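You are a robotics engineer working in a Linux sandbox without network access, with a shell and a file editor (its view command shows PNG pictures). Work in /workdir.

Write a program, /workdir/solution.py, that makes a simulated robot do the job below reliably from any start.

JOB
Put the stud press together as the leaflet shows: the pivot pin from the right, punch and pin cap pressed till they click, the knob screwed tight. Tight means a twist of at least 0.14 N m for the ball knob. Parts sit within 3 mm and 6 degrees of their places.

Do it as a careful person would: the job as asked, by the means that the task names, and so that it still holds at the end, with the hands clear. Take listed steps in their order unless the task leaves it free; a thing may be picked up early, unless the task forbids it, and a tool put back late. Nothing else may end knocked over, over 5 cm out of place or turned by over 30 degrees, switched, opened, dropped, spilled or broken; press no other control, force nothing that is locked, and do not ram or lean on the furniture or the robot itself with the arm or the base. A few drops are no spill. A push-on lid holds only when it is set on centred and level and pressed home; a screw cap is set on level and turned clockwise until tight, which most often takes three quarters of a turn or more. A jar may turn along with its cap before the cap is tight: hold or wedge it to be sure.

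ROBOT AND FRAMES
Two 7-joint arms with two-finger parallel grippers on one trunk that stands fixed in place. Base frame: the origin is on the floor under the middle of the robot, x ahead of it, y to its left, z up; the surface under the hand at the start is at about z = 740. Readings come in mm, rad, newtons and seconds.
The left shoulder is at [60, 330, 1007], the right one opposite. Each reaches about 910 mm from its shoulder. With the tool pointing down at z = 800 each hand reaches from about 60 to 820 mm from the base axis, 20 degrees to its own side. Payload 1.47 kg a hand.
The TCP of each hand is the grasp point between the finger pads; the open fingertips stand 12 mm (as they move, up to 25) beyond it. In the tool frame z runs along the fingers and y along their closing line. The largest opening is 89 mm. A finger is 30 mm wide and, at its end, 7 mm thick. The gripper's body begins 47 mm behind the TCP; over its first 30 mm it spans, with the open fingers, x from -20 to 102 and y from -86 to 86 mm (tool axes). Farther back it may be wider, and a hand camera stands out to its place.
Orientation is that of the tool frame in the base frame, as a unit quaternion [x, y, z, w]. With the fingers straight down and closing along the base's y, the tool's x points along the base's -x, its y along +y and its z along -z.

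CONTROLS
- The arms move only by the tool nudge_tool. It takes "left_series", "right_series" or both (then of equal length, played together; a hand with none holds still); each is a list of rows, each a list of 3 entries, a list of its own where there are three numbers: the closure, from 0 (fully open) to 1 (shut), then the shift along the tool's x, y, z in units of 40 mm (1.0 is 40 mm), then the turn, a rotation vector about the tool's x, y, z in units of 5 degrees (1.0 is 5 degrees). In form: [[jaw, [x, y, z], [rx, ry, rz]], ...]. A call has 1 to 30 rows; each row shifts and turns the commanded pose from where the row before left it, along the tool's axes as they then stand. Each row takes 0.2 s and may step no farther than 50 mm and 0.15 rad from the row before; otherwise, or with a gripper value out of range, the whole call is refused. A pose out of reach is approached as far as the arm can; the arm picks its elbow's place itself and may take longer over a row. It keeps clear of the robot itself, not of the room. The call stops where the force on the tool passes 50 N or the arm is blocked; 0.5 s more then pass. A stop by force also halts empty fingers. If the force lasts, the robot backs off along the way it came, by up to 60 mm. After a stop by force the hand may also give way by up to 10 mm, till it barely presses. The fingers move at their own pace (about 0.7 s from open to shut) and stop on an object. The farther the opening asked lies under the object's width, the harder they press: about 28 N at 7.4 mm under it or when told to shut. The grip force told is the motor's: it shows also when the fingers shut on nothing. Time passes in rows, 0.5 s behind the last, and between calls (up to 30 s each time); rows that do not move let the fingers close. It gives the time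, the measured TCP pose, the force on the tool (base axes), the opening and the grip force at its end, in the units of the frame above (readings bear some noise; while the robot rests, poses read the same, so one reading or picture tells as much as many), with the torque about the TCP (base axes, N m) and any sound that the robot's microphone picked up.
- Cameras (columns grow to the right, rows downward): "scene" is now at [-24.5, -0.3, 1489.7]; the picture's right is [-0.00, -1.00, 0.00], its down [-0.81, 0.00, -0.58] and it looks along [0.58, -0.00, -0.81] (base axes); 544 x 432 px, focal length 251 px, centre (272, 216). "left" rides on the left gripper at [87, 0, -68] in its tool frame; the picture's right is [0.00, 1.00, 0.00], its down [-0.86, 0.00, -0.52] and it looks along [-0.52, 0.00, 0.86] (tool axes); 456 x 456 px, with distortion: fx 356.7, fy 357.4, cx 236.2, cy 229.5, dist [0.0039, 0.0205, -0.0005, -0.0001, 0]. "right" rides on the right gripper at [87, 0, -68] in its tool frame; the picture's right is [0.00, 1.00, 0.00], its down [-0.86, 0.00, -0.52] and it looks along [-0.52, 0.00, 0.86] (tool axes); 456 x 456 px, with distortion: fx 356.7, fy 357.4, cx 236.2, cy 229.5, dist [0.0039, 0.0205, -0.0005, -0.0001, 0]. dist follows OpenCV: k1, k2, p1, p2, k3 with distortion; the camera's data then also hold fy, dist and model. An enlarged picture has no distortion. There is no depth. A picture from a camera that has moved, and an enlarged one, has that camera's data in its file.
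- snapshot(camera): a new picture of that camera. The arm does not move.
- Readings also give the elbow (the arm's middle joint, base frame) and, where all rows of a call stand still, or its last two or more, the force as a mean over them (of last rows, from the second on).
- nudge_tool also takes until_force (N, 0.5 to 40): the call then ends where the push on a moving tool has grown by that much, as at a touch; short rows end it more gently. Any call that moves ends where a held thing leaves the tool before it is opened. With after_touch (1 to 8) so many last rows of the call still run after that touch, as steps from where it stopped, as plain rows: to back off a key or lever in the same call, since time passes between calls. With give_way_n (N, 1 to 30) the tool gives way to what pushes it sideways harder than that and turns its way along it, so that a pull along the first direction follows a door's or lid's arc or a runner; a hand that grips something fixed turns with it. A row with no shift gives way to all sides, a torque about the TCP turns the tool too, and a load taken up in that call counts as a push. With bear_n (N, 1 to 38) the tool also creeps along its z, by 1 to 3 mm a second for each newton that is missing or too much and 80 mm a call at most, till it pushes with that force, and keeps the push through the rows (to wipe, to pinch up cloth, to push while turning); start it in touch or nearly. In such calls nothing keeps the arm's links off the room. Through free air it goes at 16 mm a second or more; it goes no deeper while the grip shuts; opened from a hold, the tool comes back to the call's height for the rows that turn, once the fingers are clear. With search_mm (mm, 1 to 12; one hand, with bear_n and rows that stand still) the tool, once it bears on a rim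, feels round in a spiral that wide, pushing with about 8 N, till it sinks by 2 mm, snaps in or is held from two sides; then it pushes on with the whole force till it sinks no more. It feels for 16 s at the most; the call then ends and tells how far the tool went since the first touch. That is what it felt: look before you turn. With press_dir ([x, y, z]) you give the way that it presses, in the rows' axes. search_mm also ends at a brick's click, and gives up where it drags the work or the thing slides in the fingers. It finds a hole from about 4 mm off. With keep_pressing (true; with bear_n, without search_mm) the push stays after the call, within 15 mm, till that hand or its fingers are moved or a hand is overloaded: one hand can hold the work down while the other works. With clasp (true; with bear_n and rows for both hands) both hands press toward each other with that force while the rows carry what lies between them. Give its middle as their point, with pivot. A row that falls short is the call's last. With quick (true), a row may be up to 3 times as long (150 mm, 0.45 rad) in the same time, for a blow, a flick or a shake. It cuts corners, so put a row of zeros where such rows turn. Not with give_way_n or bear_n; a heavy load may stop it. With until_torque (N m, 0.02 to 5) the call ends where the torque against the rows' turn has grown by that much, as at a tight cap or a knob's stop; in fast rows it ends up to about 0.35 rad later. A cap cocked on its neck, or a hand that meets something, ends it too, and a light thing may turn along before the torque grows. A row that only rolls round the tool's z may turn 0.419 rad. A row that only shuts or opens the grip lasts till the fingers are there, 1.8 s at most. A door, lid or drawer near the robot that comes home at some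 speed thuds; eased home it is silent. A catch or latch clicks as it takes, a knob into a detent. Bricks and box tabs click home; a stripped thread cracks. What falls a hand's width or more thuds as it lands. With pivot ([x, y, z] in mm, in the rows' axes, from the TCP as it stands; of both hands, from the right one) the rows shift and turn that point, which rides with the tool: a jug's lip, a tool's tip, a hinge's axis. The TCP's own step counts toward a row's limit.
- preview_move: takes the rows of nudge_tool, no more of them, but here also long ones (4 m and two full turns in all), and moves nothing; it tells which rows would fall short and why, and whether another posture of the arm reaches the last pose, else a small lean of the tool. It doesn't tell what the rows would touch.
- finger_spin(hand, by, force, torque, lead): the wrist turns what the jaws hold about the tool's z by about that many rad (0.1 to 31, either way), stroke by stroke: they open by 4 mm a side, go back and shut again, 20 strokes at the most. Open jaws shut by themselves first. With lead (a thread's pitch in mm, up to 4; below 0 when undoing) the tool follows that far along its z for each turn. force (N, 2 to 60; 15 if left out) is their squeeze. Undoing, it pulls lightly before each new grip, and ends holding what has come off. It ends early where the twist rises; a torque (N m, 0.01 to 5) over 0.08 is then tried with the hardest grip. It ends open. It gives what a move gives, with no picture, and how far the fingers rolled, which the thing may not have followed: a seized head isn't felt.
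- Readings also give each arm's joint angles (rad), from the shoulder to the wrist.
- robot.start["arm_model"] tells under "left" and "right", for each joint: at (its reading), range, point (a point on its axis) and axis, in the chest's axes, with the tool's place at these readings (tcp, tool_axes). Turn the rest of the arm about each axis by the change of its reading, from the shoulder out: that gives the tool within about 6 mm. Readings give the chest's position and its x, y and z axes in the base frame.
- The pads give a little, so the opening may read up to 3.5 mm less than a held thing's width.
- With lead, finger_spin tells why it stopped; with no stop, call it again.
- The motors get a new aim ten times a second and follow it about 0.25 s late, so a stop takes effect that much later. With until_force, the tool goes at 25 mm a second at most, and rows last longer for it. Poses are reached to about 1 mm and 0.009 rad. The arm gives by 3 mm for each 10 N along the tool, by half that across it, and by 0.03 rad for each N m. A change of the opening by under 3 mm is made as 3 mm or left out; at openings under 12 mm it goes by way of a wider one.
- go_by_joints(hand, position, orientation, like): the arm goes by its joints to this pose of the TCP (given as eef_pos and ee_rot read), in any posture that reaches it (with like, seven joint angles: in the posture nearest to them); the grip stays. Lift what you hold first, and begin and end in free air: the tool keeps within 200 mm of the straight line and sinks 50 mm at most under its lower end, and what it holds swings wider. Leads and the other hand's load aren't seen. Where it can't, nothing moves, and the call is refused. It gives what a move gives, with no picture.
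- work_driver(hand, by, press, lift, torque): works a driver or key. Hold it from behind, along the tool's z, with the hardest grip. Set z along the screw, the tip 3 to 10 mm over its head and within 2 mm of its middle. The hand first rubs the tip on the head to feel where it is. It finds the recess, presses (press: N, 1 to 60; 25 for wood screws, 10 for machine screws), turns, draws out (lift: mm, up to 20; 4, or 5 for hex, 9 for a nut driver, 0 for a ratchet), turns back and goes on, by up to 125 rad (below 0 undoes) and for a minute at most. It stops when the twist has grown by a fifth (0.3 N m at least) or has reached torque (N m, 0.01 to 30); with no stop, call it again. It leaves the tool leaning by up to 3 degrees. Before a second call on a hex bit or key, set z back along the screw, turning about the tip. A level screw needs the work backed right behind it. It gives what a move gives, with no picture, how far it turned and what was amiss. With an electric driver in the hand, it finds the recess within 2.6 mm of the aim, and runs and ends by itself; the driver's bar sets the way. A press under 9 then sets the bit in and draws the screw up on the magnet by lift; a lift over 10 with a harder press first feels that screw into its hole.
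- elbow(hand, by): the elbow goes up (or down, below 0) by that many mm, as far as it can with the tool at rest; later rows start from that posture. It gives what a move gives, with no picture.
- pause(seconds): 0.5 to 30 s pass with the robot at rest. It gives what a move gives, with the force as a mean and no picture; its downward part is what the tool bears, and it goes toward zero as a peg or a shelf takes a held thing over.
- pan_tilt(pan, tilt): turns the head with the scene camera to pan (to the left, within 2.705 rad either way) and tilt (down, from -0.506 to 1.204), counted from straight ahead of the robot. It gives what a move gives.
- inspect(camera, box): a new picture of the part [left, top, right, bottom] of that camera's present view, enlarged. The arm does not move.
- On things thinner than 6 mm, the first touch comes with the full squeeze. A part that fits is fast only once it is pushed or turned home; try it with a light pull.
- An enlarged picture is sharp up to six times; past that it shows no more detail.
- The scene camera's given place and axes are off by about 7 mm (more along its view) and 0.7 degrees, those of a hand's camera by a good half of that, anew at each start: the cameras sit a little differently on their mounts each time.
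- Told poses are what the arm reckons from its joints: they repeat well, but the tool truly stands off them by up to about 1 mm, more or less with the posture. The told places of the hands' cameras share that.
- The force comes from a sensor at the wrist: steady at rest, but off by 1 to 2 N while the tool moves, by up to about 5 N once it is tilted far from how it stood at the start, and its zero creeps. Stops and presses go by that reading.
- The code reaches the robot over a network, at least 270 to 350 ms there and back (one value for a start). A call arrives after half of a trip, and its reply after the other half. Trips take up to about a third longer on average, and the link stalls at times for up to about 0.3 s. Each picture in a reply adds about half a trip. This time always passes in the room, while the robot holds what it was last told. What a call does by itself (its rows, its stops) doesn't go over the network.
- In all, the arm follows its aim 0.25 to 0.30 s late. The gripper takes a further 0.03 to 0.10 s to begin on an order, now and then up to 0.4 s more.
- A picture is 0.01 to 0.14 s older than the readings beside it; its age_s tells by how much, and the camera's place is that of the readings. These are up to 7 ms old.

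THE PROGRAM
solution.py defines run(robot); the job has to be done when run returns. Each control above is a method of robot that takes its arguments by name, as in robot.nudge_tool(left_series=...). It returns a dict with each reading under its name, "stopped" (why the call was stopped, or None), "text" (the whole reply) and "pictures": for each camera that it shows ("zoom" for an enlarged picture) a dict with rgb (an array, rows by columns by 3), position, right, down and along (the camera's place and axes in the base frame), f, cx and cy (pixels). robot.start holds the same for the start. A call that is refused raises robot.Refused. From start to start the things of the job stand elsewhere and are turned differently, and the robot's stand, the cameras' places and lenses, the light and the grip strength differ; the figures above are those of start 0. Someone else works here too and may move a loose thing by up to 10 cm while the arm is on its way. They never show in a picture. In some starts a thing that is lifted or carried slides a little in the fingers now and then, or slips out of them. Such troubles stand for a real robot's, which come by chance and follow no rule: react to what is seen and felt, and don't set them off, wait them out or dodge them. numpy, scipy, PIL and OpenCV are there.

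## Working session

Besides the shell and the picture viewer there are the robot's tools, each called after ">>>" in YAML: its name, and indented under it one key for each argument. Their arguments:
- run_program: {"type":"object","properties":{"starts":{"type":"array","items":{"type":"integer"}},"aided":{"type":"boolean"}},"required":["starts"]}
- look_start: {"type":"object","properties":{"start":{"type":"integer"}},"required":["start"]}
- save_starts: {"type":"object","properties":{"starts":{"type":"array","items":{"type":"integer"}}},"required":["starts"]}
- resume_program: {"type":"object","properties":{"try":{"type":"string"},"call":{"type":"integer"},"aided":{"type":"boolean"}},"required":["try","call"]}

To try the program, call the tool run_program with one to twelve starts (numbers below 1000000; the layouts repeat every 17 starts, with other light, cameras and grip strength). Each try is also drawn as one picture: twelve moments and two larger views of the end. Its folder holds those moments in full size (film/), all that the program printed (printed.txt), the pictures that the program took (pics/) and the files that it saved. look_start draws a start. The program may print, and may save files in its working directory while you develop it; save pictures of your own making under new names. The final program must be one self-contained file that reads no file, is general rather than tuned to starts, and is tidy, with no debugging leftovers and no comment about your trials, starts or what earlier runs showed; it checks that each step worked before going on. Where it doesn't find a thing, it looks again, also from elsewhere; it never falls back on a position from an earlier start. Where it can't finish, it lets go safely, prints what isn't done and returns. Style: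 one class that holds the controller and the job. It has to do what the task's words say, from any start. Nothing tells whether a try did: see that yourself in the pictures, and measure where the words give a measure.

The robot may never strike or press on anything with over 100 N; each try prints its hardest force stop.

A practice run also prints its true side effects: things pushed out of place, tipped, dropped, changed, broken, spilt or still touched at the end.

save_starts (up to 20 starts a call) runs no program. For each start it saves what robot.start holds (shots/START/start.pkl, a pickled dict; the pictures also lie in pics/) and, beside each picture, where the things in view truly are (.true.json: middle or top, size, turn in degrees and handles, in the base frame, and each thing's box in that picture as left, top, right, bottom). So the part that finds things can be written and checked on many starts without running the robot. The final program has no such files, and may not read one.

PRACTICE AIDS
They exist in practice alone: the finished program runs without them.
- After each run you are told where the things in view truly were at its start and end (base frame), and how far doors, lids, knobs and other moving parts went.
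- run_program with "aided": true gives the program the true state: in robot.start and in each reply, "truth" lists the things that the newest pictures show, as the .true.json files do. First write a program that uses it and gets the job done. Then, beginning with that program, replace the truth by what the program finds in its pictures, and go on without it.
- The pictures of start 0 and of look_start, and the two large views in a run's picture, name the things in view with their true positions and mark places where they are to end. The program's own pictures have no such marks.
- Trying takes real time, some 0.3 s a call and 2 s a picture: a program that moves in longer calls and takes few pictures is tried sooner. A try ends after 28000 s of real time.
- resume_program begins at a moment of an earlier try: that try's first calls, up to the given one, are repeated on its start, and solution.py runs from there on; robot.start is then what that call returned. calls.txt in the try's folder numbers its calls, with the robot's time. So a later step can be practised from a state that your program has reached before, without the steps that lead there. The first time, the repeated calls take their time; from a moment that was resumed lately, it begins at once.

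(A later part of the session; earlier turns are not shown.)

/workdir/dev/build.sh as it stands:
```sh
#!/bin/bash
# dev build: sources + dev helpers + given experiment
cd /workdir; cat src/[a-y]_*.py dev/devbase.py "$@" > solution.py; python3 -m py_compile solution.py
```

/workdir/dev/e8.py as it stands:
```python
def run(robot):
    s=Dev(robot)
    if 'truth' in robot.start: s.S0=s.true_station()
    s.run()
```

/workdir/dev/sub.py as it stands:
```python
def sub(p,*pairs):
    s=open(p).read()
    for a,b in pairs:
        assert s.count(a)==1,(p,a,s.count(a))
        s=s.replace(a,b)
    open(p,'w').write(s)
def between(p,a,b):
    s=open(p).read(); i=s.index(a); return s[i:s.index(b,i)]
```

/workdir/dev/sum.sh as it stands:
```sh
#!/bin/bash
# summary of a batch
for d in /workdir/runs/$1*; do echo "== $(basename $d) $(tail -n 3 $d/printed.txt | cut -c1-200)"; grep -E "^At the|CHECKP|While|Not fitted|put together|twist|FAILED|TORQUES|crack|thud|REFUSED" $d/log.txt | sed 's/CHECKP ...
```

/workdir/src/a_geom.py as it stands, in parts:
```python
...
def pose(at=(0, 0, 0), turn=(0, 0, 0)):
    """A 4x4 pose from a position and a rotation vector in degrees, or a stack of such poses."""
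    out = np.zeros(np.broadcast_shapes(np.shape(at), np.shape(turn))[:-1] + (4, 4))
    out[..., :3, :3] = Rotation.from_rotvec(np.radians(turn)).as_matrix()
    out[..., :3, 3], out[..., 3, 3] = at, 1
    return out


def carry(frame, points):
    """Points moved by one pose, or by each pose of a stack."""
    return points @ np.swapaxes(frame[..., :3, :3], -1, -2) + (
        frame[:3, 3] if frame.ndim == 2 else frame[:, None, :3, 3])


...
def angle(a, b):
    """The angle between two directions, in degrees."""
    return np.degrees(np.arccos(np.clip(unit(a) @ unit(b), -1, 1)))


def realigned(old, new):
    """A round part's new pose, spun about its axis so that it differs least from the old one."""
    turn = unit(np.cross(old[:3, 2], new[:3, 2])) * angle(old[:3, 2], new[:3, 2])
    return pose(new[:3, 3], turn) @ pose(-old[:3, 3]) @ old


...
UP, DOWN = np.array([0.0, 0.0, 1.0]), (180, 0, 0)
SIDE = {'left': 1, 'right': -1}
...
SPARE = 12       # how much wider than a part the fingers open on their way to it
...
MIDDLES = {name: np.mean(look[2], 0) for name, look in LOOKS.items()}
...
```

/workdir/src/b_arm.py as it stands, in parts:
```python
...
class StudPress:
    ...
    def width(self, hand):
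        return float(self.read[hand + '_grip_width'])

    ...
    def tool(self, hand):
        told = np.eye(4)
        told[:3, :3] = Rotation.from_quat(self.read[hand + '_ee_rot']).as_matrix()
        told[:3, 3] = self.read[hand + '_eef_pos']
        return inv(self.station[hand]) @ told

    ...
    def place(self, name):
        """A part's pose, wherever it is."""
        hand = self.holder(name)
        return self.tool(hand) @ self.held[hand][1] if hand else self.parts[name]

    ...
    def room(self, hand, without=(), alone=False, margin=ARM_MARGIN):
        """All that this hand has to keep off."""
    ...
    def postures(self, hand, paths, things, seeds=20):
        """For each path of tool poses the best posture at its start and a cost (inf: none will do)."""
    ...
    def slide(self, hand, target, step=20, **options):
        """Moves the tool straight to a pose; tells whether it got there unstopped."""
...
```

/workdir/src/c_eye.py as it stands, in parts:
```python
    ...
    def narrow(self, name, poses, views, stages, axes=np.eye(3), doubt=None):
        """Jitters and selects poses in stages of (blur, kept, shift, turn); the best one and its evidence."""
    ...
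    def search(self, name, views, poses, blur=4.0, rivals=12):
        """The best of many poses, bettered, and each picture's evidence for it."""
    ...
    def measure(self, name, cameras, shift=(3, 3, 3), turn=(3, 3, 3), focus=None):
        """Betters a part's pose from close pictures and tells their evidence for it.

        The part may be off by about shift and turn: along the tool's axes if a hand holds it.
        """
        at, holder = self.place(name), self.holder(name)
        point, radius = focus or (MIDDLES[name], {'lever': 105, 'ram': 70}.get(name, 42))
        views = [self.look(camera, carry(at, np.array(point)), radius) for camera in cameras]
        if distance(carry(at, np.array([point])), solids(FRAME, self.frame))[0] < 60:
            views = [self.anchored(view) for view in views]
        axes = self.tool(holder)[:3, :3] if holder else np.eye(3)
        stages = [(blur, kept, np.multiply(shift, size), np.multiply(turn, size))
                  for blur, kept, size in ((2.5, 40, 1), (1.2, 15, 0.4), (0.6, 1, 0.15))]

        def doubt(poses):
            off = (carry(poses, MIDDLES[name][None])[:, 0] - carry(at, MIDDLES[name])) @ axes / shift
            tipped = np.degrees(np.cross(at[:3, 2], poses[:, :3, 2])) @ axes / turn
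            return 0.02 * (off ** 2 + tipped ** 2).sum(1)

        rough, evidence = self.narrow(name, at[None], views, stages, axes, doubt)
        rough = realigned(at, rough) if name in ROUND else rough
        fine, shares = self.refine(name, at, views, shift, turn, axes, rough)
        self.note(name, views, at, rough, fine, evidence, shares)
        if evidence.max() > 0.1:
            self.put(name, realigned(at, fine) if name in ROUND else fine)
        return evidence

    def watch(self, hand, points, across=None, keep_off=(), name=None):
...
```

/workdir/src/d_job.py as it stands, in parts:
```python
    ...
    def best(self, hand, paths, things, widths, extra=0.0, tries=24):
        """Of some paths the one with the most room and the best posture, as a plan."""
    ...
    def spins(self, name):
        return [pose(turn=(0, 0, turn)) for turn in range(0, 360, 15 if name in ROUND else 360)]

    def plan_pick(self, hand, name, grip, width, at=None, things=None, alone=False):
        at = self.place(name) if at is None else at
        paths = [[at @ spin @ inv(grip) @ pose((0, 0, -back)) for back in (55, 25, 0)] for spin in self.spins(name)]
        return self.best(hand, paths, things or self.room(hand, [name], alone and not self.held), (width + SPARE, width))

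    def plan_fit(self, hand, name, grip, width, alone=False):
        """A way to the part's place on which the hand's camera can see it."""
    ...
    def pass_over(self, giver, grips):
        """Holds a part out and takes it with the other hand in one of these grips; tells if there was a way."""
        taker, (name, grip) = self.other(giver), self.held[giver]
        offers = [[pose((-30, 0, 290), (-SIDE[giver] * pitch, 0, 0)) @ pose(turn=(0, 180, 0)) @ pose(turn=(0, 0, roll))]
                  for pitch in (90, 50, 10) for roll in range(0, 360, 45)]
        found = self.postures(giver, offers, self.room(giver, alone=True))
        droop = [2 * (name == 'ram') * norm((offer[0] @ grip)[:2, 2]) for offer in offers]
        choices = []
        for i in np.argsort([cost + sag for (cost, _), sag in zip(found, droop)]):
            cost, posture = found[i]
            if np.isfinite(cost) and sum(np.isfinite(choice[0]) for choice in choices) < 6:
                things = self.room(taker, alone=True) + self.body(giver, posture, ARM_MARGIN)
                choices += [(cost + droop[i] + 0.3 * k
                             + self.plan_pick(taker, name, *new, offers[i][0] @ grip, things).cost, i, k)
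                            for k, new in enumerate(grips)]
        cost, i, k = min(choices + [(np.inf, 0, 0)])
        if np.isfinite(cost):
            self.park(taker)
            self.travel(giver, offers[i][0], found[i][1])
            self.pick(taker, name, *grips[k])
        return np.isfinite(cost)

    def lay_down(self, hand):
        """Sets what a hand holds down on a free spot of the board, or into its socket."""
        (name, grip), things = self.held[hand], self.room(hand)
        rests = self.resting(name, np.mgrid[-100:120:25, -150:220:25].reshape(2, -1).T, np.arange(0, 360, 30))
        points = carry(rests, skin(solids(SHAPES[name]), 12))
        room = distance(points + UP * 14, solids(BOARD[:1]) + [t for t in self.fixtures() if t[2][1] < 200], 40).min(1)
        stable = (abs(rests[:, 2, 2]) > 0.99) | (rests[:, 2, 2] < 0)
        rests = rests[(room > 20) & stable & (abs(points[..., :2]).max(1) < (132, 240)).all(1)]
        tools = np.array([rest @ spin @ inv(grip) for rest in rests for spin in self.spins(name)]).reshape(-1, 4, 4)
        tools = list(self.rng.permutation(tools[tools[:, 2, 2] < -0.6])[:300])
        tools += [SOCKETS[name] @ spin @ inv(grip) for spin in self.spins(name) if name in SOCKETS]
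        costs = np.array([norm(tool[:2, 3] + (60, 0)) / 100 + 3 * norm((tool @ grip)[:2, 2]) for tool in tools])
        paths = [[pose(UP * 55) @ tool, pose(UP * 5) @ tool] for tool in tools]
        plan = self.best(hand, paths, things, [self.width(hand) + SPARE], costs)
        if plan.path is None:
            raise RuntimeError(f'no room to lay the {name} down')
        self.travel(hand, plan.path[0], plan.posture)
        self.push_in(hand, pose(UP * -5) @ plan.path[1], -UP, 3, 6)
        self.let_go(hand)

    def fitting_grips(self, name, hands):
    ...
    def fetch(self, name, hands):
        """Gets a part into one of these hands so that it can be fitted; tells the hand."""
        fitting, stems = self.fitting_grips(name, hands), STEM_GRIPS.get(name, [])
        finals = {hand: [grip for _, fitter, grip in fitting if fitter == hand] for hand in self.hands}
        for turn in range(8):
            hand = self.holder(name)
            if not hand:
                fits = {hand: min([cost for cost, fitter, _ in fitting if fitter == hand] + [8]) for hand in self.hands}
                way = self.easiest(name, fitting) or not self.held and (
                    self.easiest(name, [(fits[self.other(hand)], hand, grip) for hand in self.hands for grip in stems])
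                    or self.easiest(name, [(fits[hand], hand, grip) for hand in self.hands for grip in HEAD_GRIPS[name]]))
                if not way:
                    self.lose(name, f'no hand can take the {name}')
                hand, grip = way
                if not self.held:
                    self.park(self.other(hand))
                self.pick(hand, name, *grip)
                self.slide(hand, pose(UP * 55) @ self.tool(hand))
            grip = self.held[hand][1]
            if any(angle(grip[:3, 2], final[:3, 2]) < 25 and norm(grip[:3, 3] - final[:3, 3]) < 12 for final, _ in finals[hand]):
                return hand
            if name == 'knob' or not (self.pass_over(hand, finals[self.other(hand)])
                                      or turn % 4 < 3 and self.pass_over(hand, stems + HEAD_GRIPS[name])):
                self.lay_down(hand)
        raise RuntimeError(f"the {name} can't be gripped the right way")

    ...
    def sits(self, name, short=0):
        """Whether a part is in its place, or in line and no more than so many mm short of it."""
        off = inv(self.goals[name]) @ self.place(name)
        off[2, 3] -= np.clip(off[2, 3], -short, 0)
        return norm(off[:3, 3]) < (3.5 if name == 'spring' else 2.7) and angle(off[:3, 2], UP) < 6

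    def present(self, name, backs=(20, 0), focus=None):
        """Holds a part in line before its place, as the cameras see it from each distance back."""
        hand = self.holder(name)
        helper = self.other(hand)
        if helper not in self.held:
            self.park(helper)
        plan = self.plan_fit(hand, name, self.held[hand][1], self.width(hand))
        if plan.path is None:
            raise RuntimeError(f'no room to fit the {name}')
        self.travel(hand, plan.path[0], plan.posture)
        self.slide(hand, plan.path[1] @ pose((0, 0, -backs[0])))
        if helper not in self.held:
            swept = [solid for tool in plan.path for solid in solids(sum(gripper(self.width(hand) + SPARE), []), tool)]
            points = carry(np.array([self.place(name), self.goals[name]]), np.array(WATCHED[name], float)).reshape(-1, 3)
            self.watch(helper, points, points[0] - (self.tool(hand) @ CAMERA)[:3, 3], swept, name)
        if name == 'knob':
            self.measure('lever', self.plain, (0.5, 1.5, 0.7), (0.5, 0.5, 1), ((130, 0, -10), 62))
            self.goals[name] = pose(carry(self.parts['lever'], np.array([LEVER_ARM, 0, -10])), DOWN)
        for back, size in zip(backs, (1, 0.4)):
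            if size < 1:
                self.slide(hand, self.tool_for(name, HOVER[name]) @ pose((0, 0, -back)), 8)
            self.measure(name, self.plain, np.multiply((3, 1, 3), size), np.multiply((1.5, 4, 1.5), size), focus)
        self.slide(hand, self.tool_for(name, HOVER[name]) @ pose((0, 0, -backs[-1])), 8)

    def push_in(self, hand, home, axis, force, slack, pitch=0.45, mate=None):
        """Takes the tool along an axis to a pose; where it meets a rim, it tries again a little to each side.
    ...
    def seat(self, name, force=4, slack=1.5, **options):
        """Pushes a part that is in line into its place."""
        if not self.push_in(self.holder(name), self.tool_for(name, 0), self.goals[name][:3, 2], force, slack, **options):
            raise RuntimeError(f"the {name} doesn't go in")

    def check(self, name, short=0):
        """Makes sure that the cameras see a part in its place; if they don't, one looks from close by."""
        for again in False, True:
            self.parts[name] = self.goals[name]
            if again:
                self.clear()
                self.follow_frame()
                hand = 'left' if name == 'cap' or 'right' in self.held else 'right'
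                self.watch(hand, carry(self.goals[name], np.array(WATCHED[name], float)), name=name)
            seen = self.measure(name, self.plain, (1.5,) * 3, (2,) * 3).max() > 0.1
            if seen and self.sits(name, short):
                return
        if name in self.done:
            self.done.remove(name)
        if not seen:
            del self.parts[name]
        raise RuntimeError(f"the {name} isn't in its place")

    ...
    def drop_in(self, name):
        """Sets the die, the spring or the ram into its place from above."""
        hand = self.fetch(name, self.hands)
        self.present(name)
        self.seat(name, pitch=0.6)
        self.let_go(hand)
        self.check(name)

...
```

```bash
cd /workdir && grep -E "M[0-9]+ (lever|punch) srl.* ev \[(-?0\.0[0-9]?|-?0\.1[0-2]?), (-?0\.0[0-9]?|-?0\.1[0-2]?), (-?0\.0[0-9]?|-?0\.1[0-2]?)\]" runs/0[34][0789]_*/log.txt | cut -c1-220
cat > /tmp/ed.py <<'E'
exec(open('/workdir/dev/sub.py').read())
sub('/workdir/src/c_eye.py',
("""        rough, evidence = self.narrow(name, at[None], views, stages, axes, doubt)
        rough = realigned""","""        rough, evidence = self.narrow(name, at[None], views, stages, axes, doubt)
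        if holder and evidence.max() <= 0.1:  # it may have swung about the line between the pads
            hinge = self.tool(holder) @ pose((0, 0, 18))
            swung = hinge @ pose(turn=np.outer(range(-100, 101, 2), (0, 1, 0))) @ inv(hinge) @ at
            rival, support = self.search(name, views, swung, 2.5, 4)
            if support.sum() > 0.3:
                at, rough, evidence = realigned(at, rival), rival, support
        rough = realigned"""))
sub('/workdir/src/d_job.py',
("""    def plan_pick(self, hand, name, grip, width, at=None, things=None, alone=False):
        at = self.place(name) if at is None else at
        paths = [[at @ spin @ inv(grip) @ pose((0, 0, -back)) for back in (55, 25, 0)] for spin in self.spins(name)]
        return self.best(hand, paths, things or self.room(hand, [name], alone and not self.held), (width + SPARE, width))
""","""    def sag(self, name, tool, grip):
        \"\"\"A cost for the weight of the heavy ram swinging it about the line between the pads.\"\"\"
        return (name == 'ram') * abs(np.cross(carry(grip, MIDDLES[name]) - (0, 0, 15), tool[2, :3])[1]) / 15

    def plan_pick(self, hand, name, grip, width, at=None, things=None, alone=False):
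        at = self.place(name) if at is None else at
        paths = [[at @ spin @ inv(grip) @ pose((0, 0, -back)) for back in (55, 25, 0)] for spin in self.spins(name)]
        return self.best(hand, paths, things or self.room(hand, [name], alone and not self.held),
                         (width + SPARE, width), [self.sag(name, path[-1], grip) for path in paths])
"""),
("""        offers = [[pose((-30, 0, 290), (-SIDE[giver] * pitch, 0, 0)) @ pose(turn=(0, 180, 0)) @ pose(turn=(0, 0, roll))]
                  for pitch in (90, 50, 10) for roll in range(0, 360, 45)]
        found = self.postures(giver, offers, self.room(giver, alone=True))
        droop = [2 * (name == 'ram') * norm((offer[0] @ grip)[:2, 2]) for offer in offers]
""","""        offers = [[pose((-30, 0, height), (-SIDE[giver] * pitch, 0, 0)) @ pose(turn=(0, 180, 0)) @ pose(turn=(0, 0, roll))]
                  for pitch, height in [(90, 290), (50, 290), (10, 290)] + [(135, 370)] * (name == 'ram')
                  for roll in range(0, 360, 45)]
        found = self.postures(giver, offers, self.room(giver, alone=True))
        droop = [3 * (name == 'ram') * ((offer @ grip)[:2, 2] ** 2).sum() + self.sag(name, offer, grip) for offer, in offers]
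"""),
("""        self.push_in(hand, pose(UP * -5) @ plan.path[1], -UP, 3, 6)
""","""        self.push_in(hand, pose(UP * -5) @ plan.path[1], -UP, 3, 6)
        self.slide(hand, pose(UP * -90) @ self.tool(hand), 1.5, until_force=3)
"""),
("""        finals = {hand: [grip""","""        if not fitting:
            raise RuntimeError(f'no room to fit the {name}')
        finals = {hand: [grip"""),
("""            if any(angle(grip[:3, 2], final[:3, 2]) < 25 and norm(grip[:3, 3] - final[:3, 3]) < 12 for final, _ in finals[hand]):
                return hand
""","""            if (any(angle(grip[:3, 2], final[:3, 2]) < 12 and norm(grip[:3, 3] - final[:3, 3]) < 12 for final, _ in finals[hand])
                    and np.isfinite(self.plan_fit(hand, name, grip, self.width(hand), True).cost)):
                return hand
"""),
("""            self.measure(name, self.plain, np.multiply((3, 1, 3), size), np.multiply((1.5, 4, 1.5), size), focus)
""","""            self.measure(name, self.plain, np.multiply((3, 1, 3), size), np.multiply((1.5, 4, 1.5), size), focus)
            if angle(self.place(name)[:3, 2], self.goals[name][:3, 2]) > 13:
                raise RuntimeError(f'the {name} has turned in the fingers')
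"""),
("""            if seen and self.sits(name, short):
                return
""","""            if seen and self.sits(name, short):
                if name in ('spring', 'ram'):
                    self.parts[name] = self.goals[name]
                return
"""),
("""        self.seat(name, pitch=0.6)
""","""        self.seat(name, slack=12 if name == 'ram' else 1.5, pitch=0.6)  # the ram's weight takes it home
"""))
E
python3 /tmp/ed.py; cat dev/offl.py | head -20; (OMP_NUM_THREADS=1 timeout 550 python3 dev/kinsim.py 14 3 8 9 > /tmp/k1.txt 2>&1 &); OMP_NUM_THREADS=1 timeout 550 python3 dev/kinsim.py 13 4 11 12; sleep 20; cat /tmp/k1.txt
```

```text
runs/037_start10/log.txt:  M41 lever srl at [36.8, 0.6, 206.3] ax [0.021, -0.003, -1.0] d [-1.9, 0.1, 0.8] 0.7 r-f 2.1 ev [0.05, -0.08, -0.04] sh [0.69, 0.7, 0.69] ('true', [-46.0, 0.0, 209.0], 1)
runs/037_start10/log.txt:  M43 lever srl at [38.1, 0.9, 207.7] ax [0.034, 0.004, -0.999] d [-0.7, -0.0, 1.1] 0.7 r-f 1.2 ev [0.04, -0.08, -0.04] sh [0.84, 0.46, 0.52] ('true', [-46.0, 0.0, 209.0], 1)
runs/037_start4/log.txt:  M41 lever srl at [37.6, -2.2, 204.6] ax [0.01, -0.01, -1.0] d [-0.4, -2.2, -0.1] 0.9 r-f 1.9 ev [0.08, -0.04, -0.04] sh [0.67, 0.34, 0.62] ('true', [-46.0, 0.0, 209.0], 1)
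runs/037_start4/log.txt:  M43 lever srl at [37.6, -2.7, 203.8] ax [0.005, -0.009, -1.0] d [-0.4, -2.5, -0.4] 1.0 r-f 2.1 ev [0.06, -0.04, -0.04] sh [0.66, 0.43, 0.6] ('true', [-46.0, 0.0, 209.0], 1)
runs/040_start35/log.txt:  M31 punch srl at [-0.0, -0.9, 98.9] ax [-0.013, 0.006, 1.0] d [-0.1, 0.1, 0.4] 0.8 r-f 0.4 ev [0.0, 0.12, 0.04] sh [0.0, 0.96, 0.68] ('true', [-1.0, -1.0, 96.0], 180)
exec(open('/workdir/dev/fake.py').read())
import time
from PIL import Image
np.set_printoptions(precision=2,suppress=True,linewidth=170)
NAMES={'cup die':'die','return spring':'spring','press ram':'ram','stud punch':'punch','press lever':'lever','pivot pin':'pin','pin cap':'cap','ball knob':'knob','stud press leaflet':'leaflet','press frame':'press'}
def load(n,run='016'):
    st,V,T=pickle.load(open(f'/workdir/runs/{run}_start{n}/views.pkl','rb'))
    r=Fake(0); r.start=st; s=StudPress(r); T={NAMES[k]:v for k,v in T.items() if k in NAMES}
    c=T['press']['centre']; S=s.S0=pose((c[0]-10,c[1],749)); s.T=T
    s.station={k:S for k in ('left','right','scene')}; P=[]
    for cam,told,f,c,rgb,read,_ in V:
        s.read=read
        P.append(picture(cam,dict(position=told[:3,3],right=told[:3,0],down=told[:3,1],along=told[:3,2],f=f,cx=c[0]+.5,cy=c[1]+.5,rgb=rgb),sum((moved(s.body(h),S) for h in s.hands),[])))
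        P[-1].raw=rgb; P[-1].tool={h:S@s.tool(h) for h in s.hands}
    return s,P
def draw(s,view,items,crop=None,scale=2,name='press'):
    im=cv2.resize(np.ascontiguousarray(getattr(view,'raw',view.rgb.astype(np.uint8))),None,fx=scale,fy=scale,interpolation=cv2.INTER_CUBIC)
    E=s.eye(view)
    for shapes,at in items:
        p,_=outline(shapes,(inv(at)@E)[:3,3],2.0); p=carry(at,p); p=p[cover(p,E[:3,3],s.screens(view,name))==0]
13 die:r3l7r0:15 spring:l1:4 ram:r1l0:6 punch:r1l5r0l0:11 lever:l0r0:5 cap:l0:6 knob:l0:4 281 51
4 die:r0:3 spring:r1:4 ram:l1r0:6 punch:r1l5r0l0:11 lever:l0r0:6 cap:l0:6 knob:l0:4 261 38
11 die:l0:3 spring:l1:4 ram:l3r0:5 punch:r1l5r0l0:12 lever:l0r0:6 cap:l0:7 knob:l0:5 256 41
12 die:l0:3 spring:l1:4 ram:r2l0:5 punch:r1l5r0l0:12 lever:l0r0:6 cap:l0:6 knob:l0:4 257 40
14 die:l0:3 spring:l0:5 ram:r1l0:6 punch:r1l5r0l0:11 lever:l0r0:5 cap:r13l0:11 knob:l0:4 283 45
3 die:l0:3 spring:l1:4 ram:l2r0:4 punch:r1l5r0l0:11 lever:l4r0:5 cap:l0:6 knob:l0:4 257 38
8 die:r0:3 spring:l1:4 ram:r2l0:5 punch:r1l5r0l0:12 lever:l0r0:6 cap:l0:7 knob:r0:4 259 41
9 die:r0:3 spring:r1:4 ram:l3r0:6 punch:r1l5r0l0:13 lever:l0r0:6 cap:l0:7 knob:r0:4 265 42
```

```bash
cd /workdir && dev/build.sh dev/e8.py
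cp -r src src_ctx8
```

```text
(no output)
```

>>> run_program:
  starts: [47,48,53,56,58]
  aided: true

```text
start 47: the program ran to its end; ended at 1191 s after 568 calls; force stops 0; side effects: none; picture: runs/041_start47/film.png
truly, at the start (base frame, mm): cup die middle [450.0, -235.0, 791.0], turned -90.0 degrees; return spring middle [606.0, 110.0, 762.0], turned 57.0 degrees; press ram middle [373.0, -184.0, 797.0], turned 72.0 degrees; press lever middle [513.0, -167.0, 765.0], turned -100.0 degrees; pivot pin middle [560.0, -235.0, 777.0], turned 90.0 degrees; stud punch middle [505.0, -235.0, 792.0], turned -90.0 degrees; pin cap middle [446.0, 133.0, 756.0], turned 144.0 degrees; ball knob middle [320.0, 114.0, 759.0], turned -110.0 degrees; yellow t-shirt middle [410.0, -427.0, 766.0], its own corners (two of the hem, then the upper outer ends) [[466.0, -382.0, 760.0], [464.0, -414.0, 745.0], [407.0, -399.0, 745.0], [464.0, -531.0, 745.0]], the middle of its top edge [376.0, -443.0, 748.0], 23% lying open; shirt tray middle [520.0, -435.0, 760.0], turned -90.0 degrees; press frame middle [480.0, -40.0, 857.0], turned -90.0 degrees; red t-shirt middle [636.0, -427.0, 767.0], its own corners (two of the hem, then the upper outer ends) [[725.0, -408.0, 746.0], [654.0, -349.0, 759.0], [580.0, -340.0, 755.0], [671.0, -529.0, 745.0]], the middle of its top edge [528.0, -395.0, 758.0], 24% lying open; press board middle [475.0, -40.0, 765.0], turned -90.0 degrees; folded teal t-shirt middle [485.0, 336.0, 770.0], turned -89.0 degrees; folded teal t-shirt middle [491.0, 342.0, 750.0], turned -91.0 degrees; address label middle [583.0, -685.0, 815.0], turned -90.0 degrees
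truly, at the end (base frame, mm): return spring middle [467.0, -41.0, 920.0], turned 15.0 degrees; press ram middle [466.0, -41.0, 895.0], turned 98.0 degrees; press lever middle [421.0, -42.0, 958.0], turned -90.0 degrees; pivot pin middle [504.0, -43.0, 954.0], turned -1.0 degrees; pin cap middle [505.0, -19.0, 954.0], turned 179.0 degrees; ball knob middle [339.0, -43.0, 980.0], turned -34.0 degrees; yellow t-shirt middle [410.0, -427.0, 766.0], its own corners (two of the hem, then the upper outer ends) [[466.0, -382.0, 760.0], [464.0, -414.0, 745.0], [407.0, -399.0, 745.0], [464.0, -531.0, 745.0]], the middle of its top edge [376.0, -443.0, 748.0], 23% lying open; folded teal t-shirt middle [485.0, 336.0, 770.0], turned -89.0 degrees; folded teal t-shirt middle [491.0, 342.0, 750.0], turned -91.0 degrees; shirt tray middle [520.0, -435.0, 760.0], turned -90.0 degrees
truly, parts that move: brown mailer left front ear turns from 90 (shut) to 0 (open) degrees: -0 at the start, -0 to -0 on the way, -0 at the end; brown mailer left inner wall turns from 90 (shut) to 0 (open) degrees: 0 at the start, 0 to 0 on the way, 0 at the end; brown mailer left wall top turns from 90 (shut) to 0 (open) degrees: 0 at the start, 0 to 0 on the way, 0 at the end; brown mailer left outer wall turns from 90 (shut) to 0 (open) degrees: -0 at the start, -0 to -0 on the way, -0 at the end; brown mailer front wall turns from 90 (shut) to 0 (open) degrees: 0 at the start, 0 to 0 on the way, 0 at the end; brown mailer left back ear turns from 90 (shut) to 0 (open) degrees: 0 at the start, 0 to 0 on the way, 0 at the end

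start 48: the program ran to its end; ended at 958 s after 445 calls; force stops 0; side effects: none; picture: runs/041_start48/film.png
truly, at the start (base frame, mm): cup die middle [500.0, -235.0, 791.0], turned -90.0 degrees; return spring middle [532.0, 55.0, 762.0], turned -90.0 degrees; press ram middle [680.0, -50.0, 788.0], turned -31.0 degrees; press lever middle [527.0, -155.0, 765.0], turned -90.0 degrees; pivot pin middle [610.0, -235.0, 777.0], turned 90.0 degrees; stud punch middle [555.0, -235.0, 792.0], turned -90.0 degrees; pin cap middle [352.0, 127.0, 747.0], turned 54.0 degrees; ball knob middle [459.0, 92.0, 768.0], turned 16.0 degrees; press frame middle [530.0, -40.0, 857.0], turned -90.0 degrees; folded teal t-shirt middle [535.0, 336.0, 770.0], turned -89.0 degrees; folded teal t-shirt middle [541.0, 342.0, 750.0], turned -91.0 degrees; press board middle [525.0, -40.0, 765.0], turned -90.0 degrees; yellow t-shirt middle [460.0, -427.0, 766.0], its own corners (two of the hem, then the upper outer ends) [[516.0, -382.0, 760.0], [514.0, -414.0, 745.0], [457.0, -399.0, 745.0], [514.0, -531.0, 745.0]], the middle of its top edge [426.0, -443.0, 748.0], 23% lying open; shirt tray middle [570.0, -435.0, 760.0], turned -90.0 degrees; stud press leaflet middle [821.0, 223.0, 873.0], turned -93.0 degrees
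truly, at the end (base frame, mm): return spring middle [521.0, -42.0, 920.0], turned 49.0 degrees; press ram middle [521.0, -42.0, 895.0], turned -177.0 degrees; press lever middle [476.0, -42.0, 958.0], turned -90.0 degrees; pin cap middle [559.0, -19.0, 954.0], turned -179.0 degrees; ball knob middle [394.0, -42.0, 980.0], turned -2.0 degrees; yellow t-shirt middle [460.0, -427.0, 766.0], its own corners (two of the hem, then the upper outer ends) [[516.0, -382.0, 760.0], [514.0, -414.0, 745.0], [457.0, -399.0, 745.0], [514.0, -531.0, 745.0]], the middle of its top edge [426.0, -443.0, 748.0], 23% lying open; folded teal t-shirt middle [535.0, 336.0, 770.0], turned -89.0 degrees; folded teal t-shirt middle [541.0, 342.0, 750.0], turned -91.0 degrees; shirt tray middle [570.0, -435.0, 760.0], turned -90.0 degrees

start 53: the program ran to its end; ended at 992 s after 482 calls; force stops 0; side effects: none; picture: runs/041_start53/film.png
truly, at the start (base frame, mm): cup die middle [400.0, -185.0, 791.0], turned -90.0 degrees; return spring middle [352.0, 231.0, 762.0], turned -166.0 degrees; press ram middle [461.0, 131.0, 797.0], turned -64.0 degrees; press lever middle [500.0, -121.0, 765.0], turned -85.0 degrees; pivot pin middle [510.0, -185.0, 777.0], turned 90.0 degrees; stud punch middle [455.0, -185.0, 792.0], turned -90.0 degrees; pin cap middle [401.0, 187.0, 756.0], turned -108.0 degrees; ball knob middle [304.0, 104.0, 768.0], turned 15.0 degrees; press frame middle [430.0, 10.0, 857.0], turned -90.0 degrees; press board middle [425.0, 10.0, 765.0], turned -90.0 degrees; yellow t-shirt middle [360.0, -377.0, 766.0], its own corners (two of the hem, then the upper outer ends) [[416.0, -332.0, 760.0], [414.0, -364.0, 745.0], [357.0, -349.0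, 745.0], [414.0, -481.0, 745.0]], the middle of its top edge [326.0, -393.0, 748.0], 23% lying open; shirt tray middle [470.0, -385.0, 760.0], turned -90.0 degrees; red t-shirt middle [586.0, -377.0, 767.0], its own corners (two of the hem, then the upper outer ends) [[675.0, -358.0, 746.0], [604.0, -299.0, 759.0], [530.0, -290.0, 755.0], [621.0, -479.0, 745.0]], the middle of its top edge [478.0, -345.0, 758.0], 24% lying open; stud press leaflet middle [700.0, 260.0, 873.0], turned -85.0 degrees; folded teal t-shirt middle [435.0, 386.0, 770.0], turned -89.0 degrees; folded teal t-shirt middle [441.0, 392.0, 750.0], turned -91.0 degrees
truly, at the end (base frame, mm): cup die middle [421.0, 8.0, 801.0], turned -29.0 degrees; return spring middle [421.0, 8.0, 920.0], turned -73.0 degrees; press ram middle [421.0, 8.0, 895.0], turned -95.0 degrees; press lever middle [376.0, 7.0, 958.0], turned -89.0 degrees; stud punch middle [421.0, 8.0, 845.0], turned 13.0 degrees; pin cap middle [459.0, 31.0, 954.0], turned 1.0 degrees; ball knob middle [294.0, 5.0, 980.0], turned 24.0 degrees; yellow t-shirt middle [360.0, -377.0, 766.0], its own corners (two of the hem, then the upper outer ends) [[416.0, -332.0, 760.0], [414.0, -364.0, 745.0], [357.0, -349.0, 745.0], [414.0, -481.0, 745.0]], the middle of its top edge [326.0, -393.0, 748.0], 23% lying open; folded teal t-shirt middle [435.0, 386.0, 770.0], turned -89.0 degrees; folded teal t-shirt middle [441.0, 392.0, 750.0], turned -91.0 degrees; shirt tray middle [470.0, -385.0, 760.0], turned -90.0 degrees; address label middle [533.0, -635.0, 815.0], turned -90.0 degrees; red t-shirt middle [586.0, -377.0, 767.0], its own corners (two of the hem, then the upper outer ends) [[675.0, -358.0, 746.0], [604.0, -299.0, 759.0],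 [530.0, -290.0, 755.0], [621.0, -479.0, 745.0]], the middle of its top edge [478.0, -345.0, 758.0], 24% lying open

start 56: the program ran to its end; ended at 1079 s after 523 calls; force stops 0; side effects: none; picture: runs/041_start56/film.png
truly, at the start (base frame, mm): cup die middle [500.0, -135.0, 791.0], turned -90.0 degrees; return spring middle [617.0, 296.0, 762.0], turned -26.0 degrees; press ram middle [406.0, 234.0, 797.0], turned -177.0 degrees; press lever middle [630.0, -67.0, 765.0], turned -106.0 degrees; pivot pin middle [610.0, -135.0, 777.0], turned 90.0 degrees; stud punch middle [555.0, -135.0, 792.0], turned -90.0 degrees; pin cap middle [507.0, 214.0, 756.0], turned 178.0 degrees; ball knob middle [419.0, 161.0, 768.0], turned -39.0 degrees; press frame middle [530.0, 60.0, 857.0], turned -90.0 degrees; yellow t-shirt middle [460.0, -327.0, 766.0], its own corners (two of the hem, then the upper outer ends) [[516.0, -282.0, 760.0], [513.0, -314.0, 745.0], [457.0, -299.0, 745.0], [514.0, -431.0, 745.0]], the middle of its top edge [426.0, -343.0, 748.0], 23% lying open; press board middle [525.0, 60.0, 765.0], turned -90.0 degrees; folded teal t-shirt middle [535.0, 436.0, 770.0], turned -89.0 degrees; shirt tray middle [570.0, -335.0, 760.0], turned -90.0 degrees; folded teal t-shirt middle [541.0, 441.0, 750.0], turned -91.0 degrees; red t-shirt middle [685.0, -328.0, 767.0], its own corners (two of the hem, then the upper outer ends) [[774.0, -308.0, 746.0], [704.0, -249.0, 759.0], [630.0, -240.0, 755.0], [720.0, -429.0, 745.0]], the middle of its top edge [578.0, -295.0, 758.0], 24% lying open
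truly, at the end (base frame, mm): return spring middle [520.0, 58.0, 920.0], turned -68.0 degrees; press ram middle [520.0, 58.0, 895.0], turned 41.0 degrees; press lever middle [475.0, 58.0, 958.0], turned -90.0 degrees; pin cap middle [558.0, 81.0, 954.0], turned -179.0 degrees; ball knob middle [393.0, 58.0, 980.0], turned -51.0 degrees; yellow t-shirt middle [460.0, -327.0, 766.0], its own corners (two of the hem, then the upper outer ends) [[516.0, -282.0, 760.0], [513.0, -314.0, 745.0], [457.0, -299.0, 745.0], [514.0, -431.0, 745.0]], the middle of its top edge [426.0, -343.0, 748.0], 23% lying open; folded teal t-shirt middle [535.0, 436.0, 770.0], turned -89.0 degrees; folded teal t-shirt middle [541.0, 441.0, 750.0], turned -91.0 degrees; shirt tray middle [570.0, -335.0, 760.0], turned -90.0 degrees
truly, parts that move: brown mailer left inner wall turns from 90 (shut) to 0 (open) degrees: 0 at the start, 0 to 0 on the way, 0 at the end; brown mailer left wall top turns from 90 (shut) to 0 (open) degrees: 0 at the start, 0 to 0 on the way, 0 at the end; brown mailer left outer wall turns from 90 (shut) to 0 (open) degrees: -0 at the start, -0 to -0 on the way, -0 at the end; brown mailer left back ear turns from 90 (shut) to 0 (open) degrees: 0 at the start, 0 to 0 on the way, 0 at the end

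start 58: the program ran to its end; ended at 1088 s after 546 calls; force stops 0; side effects: none; picture: runs/041_start58/film.png
truly, at the start (base frame, mm): cup die middle [500.0, -185.0, 791.0], turned -90.0 degrees; return spring middle [555.0, 217.0, 762.0], turned 111.0 degrees; press ram middle [653.0, 240.0, 797.0], turned -101.0 degrees; press lever middle [526.0, -105.0, 765.0], turned -90.0 degrees; pivot pin middle [610.0, -185.0, 777.0], turned 90.0 degrees; stud punch middle [555.0, -185.0, 792.0], turned -90.0 degrees; pin cap middle [389.0, 232.0, 756.0], turned 138.0 degrees; ball knob middle [483.0, 167.0, 768.0], turned -109.0 degrees; press frame middle [530.0, 10.0, 857.0], turned -90.0 degrees; press board middle [525.0, 10.0, 765.0], turned -90.0 degrees; folded teal t-shirt middle [535.0, 386.0, 770.0], turned -89.0 degrees; folded teal t-shirt middle [541.0, 391.0, 750.0], turned -91.0 degrees; yellow t-shirt middle [460.0, -377.0, 766.0], its own corners (two of the hem, then the upper outer ends) [[516.0, -332.0, 760.0], [513.0, -364.0, 745.0], [457.0, -349.0, 745.0], [514.0, -481.0, 745.0]], the middle of its top edge [426.0, -393.0, 748.0], 23% lying open
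truly, at the end (base frame, mm): return spring middle [521.0, 5.0, 920.0], turned 92.0 degrees; press ram middle [521.0, 5.0, 895.0], turned -33.0 degrees; press lever middle [476.0, 5.0, 958.0], turned -89.0 degrees; pivot pin middle [559.0, 5.0, 954.0], turned 1.0 degrees; pin cap middle [559.0, 29.0, 954.0], turned -179.0 degrees; ball knob middle [394.0, 4.0, 980.0], turned -131.0 degrees; yellow t-shirt middle [460.0, -377.0, 766.0], its own corners (two of the hem, then the upper outer ends) [[516.0, -332.0, 760.0], [513.0, -364.0, 745.0], [457.0, -349.0, 745.0], [514.0, -481.0, 745.0]], the middle of its top edge [426.0, -393.0, 748.0], 23% lying open; folded teal t-shirt middle [535.0, 386.0, 770.0], turned -89.0 degrees; folded teal t-shirt middle [541.0, 391.0, 750.0], turned -91.0 degrees; shirt tray middle [570.0, -385.0, 760.0], turned -90.0 degrees
```

```bash
cd /workdir; dev/sum.sh 041; for d in runs/041*; do cat $d/printed.txt | head -5; done
```

```text
== 041_start47 
die@114;spring@154;#171REF;ram@205;punch@276;lever@349;cap@400;At the knob: the knob is no longer where it was.;#483 spin: the twist at the wrist rose to the torque asked for;twist 0.22 33.4;At the knob: the knob isn't in its place.;#551 spin: the twist at the wrist rose to the torque asked for;twist 0.22 33.4;knob@566;The stud press is put together.; MB  693
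== 041_start48 
die@82;spring@121;#136REF;ram@173;punch@247;lever@322;cap@388;#430 spin: the twist at the wrist rose to the torque asked for;twist 0.13999999999999999 32.9;twist 0.15 32.9;twist 0.13999999999999999 32.9;twist 0.19999999999999998 32.9;twist 0.43000000000000005 33.3;knob@443;The stud press is put together.; MB  639
== 041_start53 
die@85;#106REF;#107REF;spring@128;#143REF;#144REF;ram@177;punch@250;lever@376;cap@426;#466 spin: the twist at the wrist rose to the torque asked for;twist 0.2 33.6;twist 0.2 33.6;twist 0.23 33.6;knob@477;The stud press is put together.; MB  660
== 041_start56 
die@95;spring@134;#150REF;#164REF;ram@185;punch@263;lever@374;At the cap: the left hand missed the cap.;cap@467;#511 spin: the twist at the wrist rose to the torque asked for;twist 0.23 33.6;knob@520;The stud press is put together.; MB  671
== 041_start58 
die@89;spring@127;#143REF;#145REF;#145REF;#147REF;ram@182;punch@271;lever@439;cap@488;#530 spin: the twist at the wrist rose to the torque asked for;twist 0.18 33.9;twist 0.18 33.9;twist 0.22 33.9;knob@541;The stud press is put together.; MB  645
```

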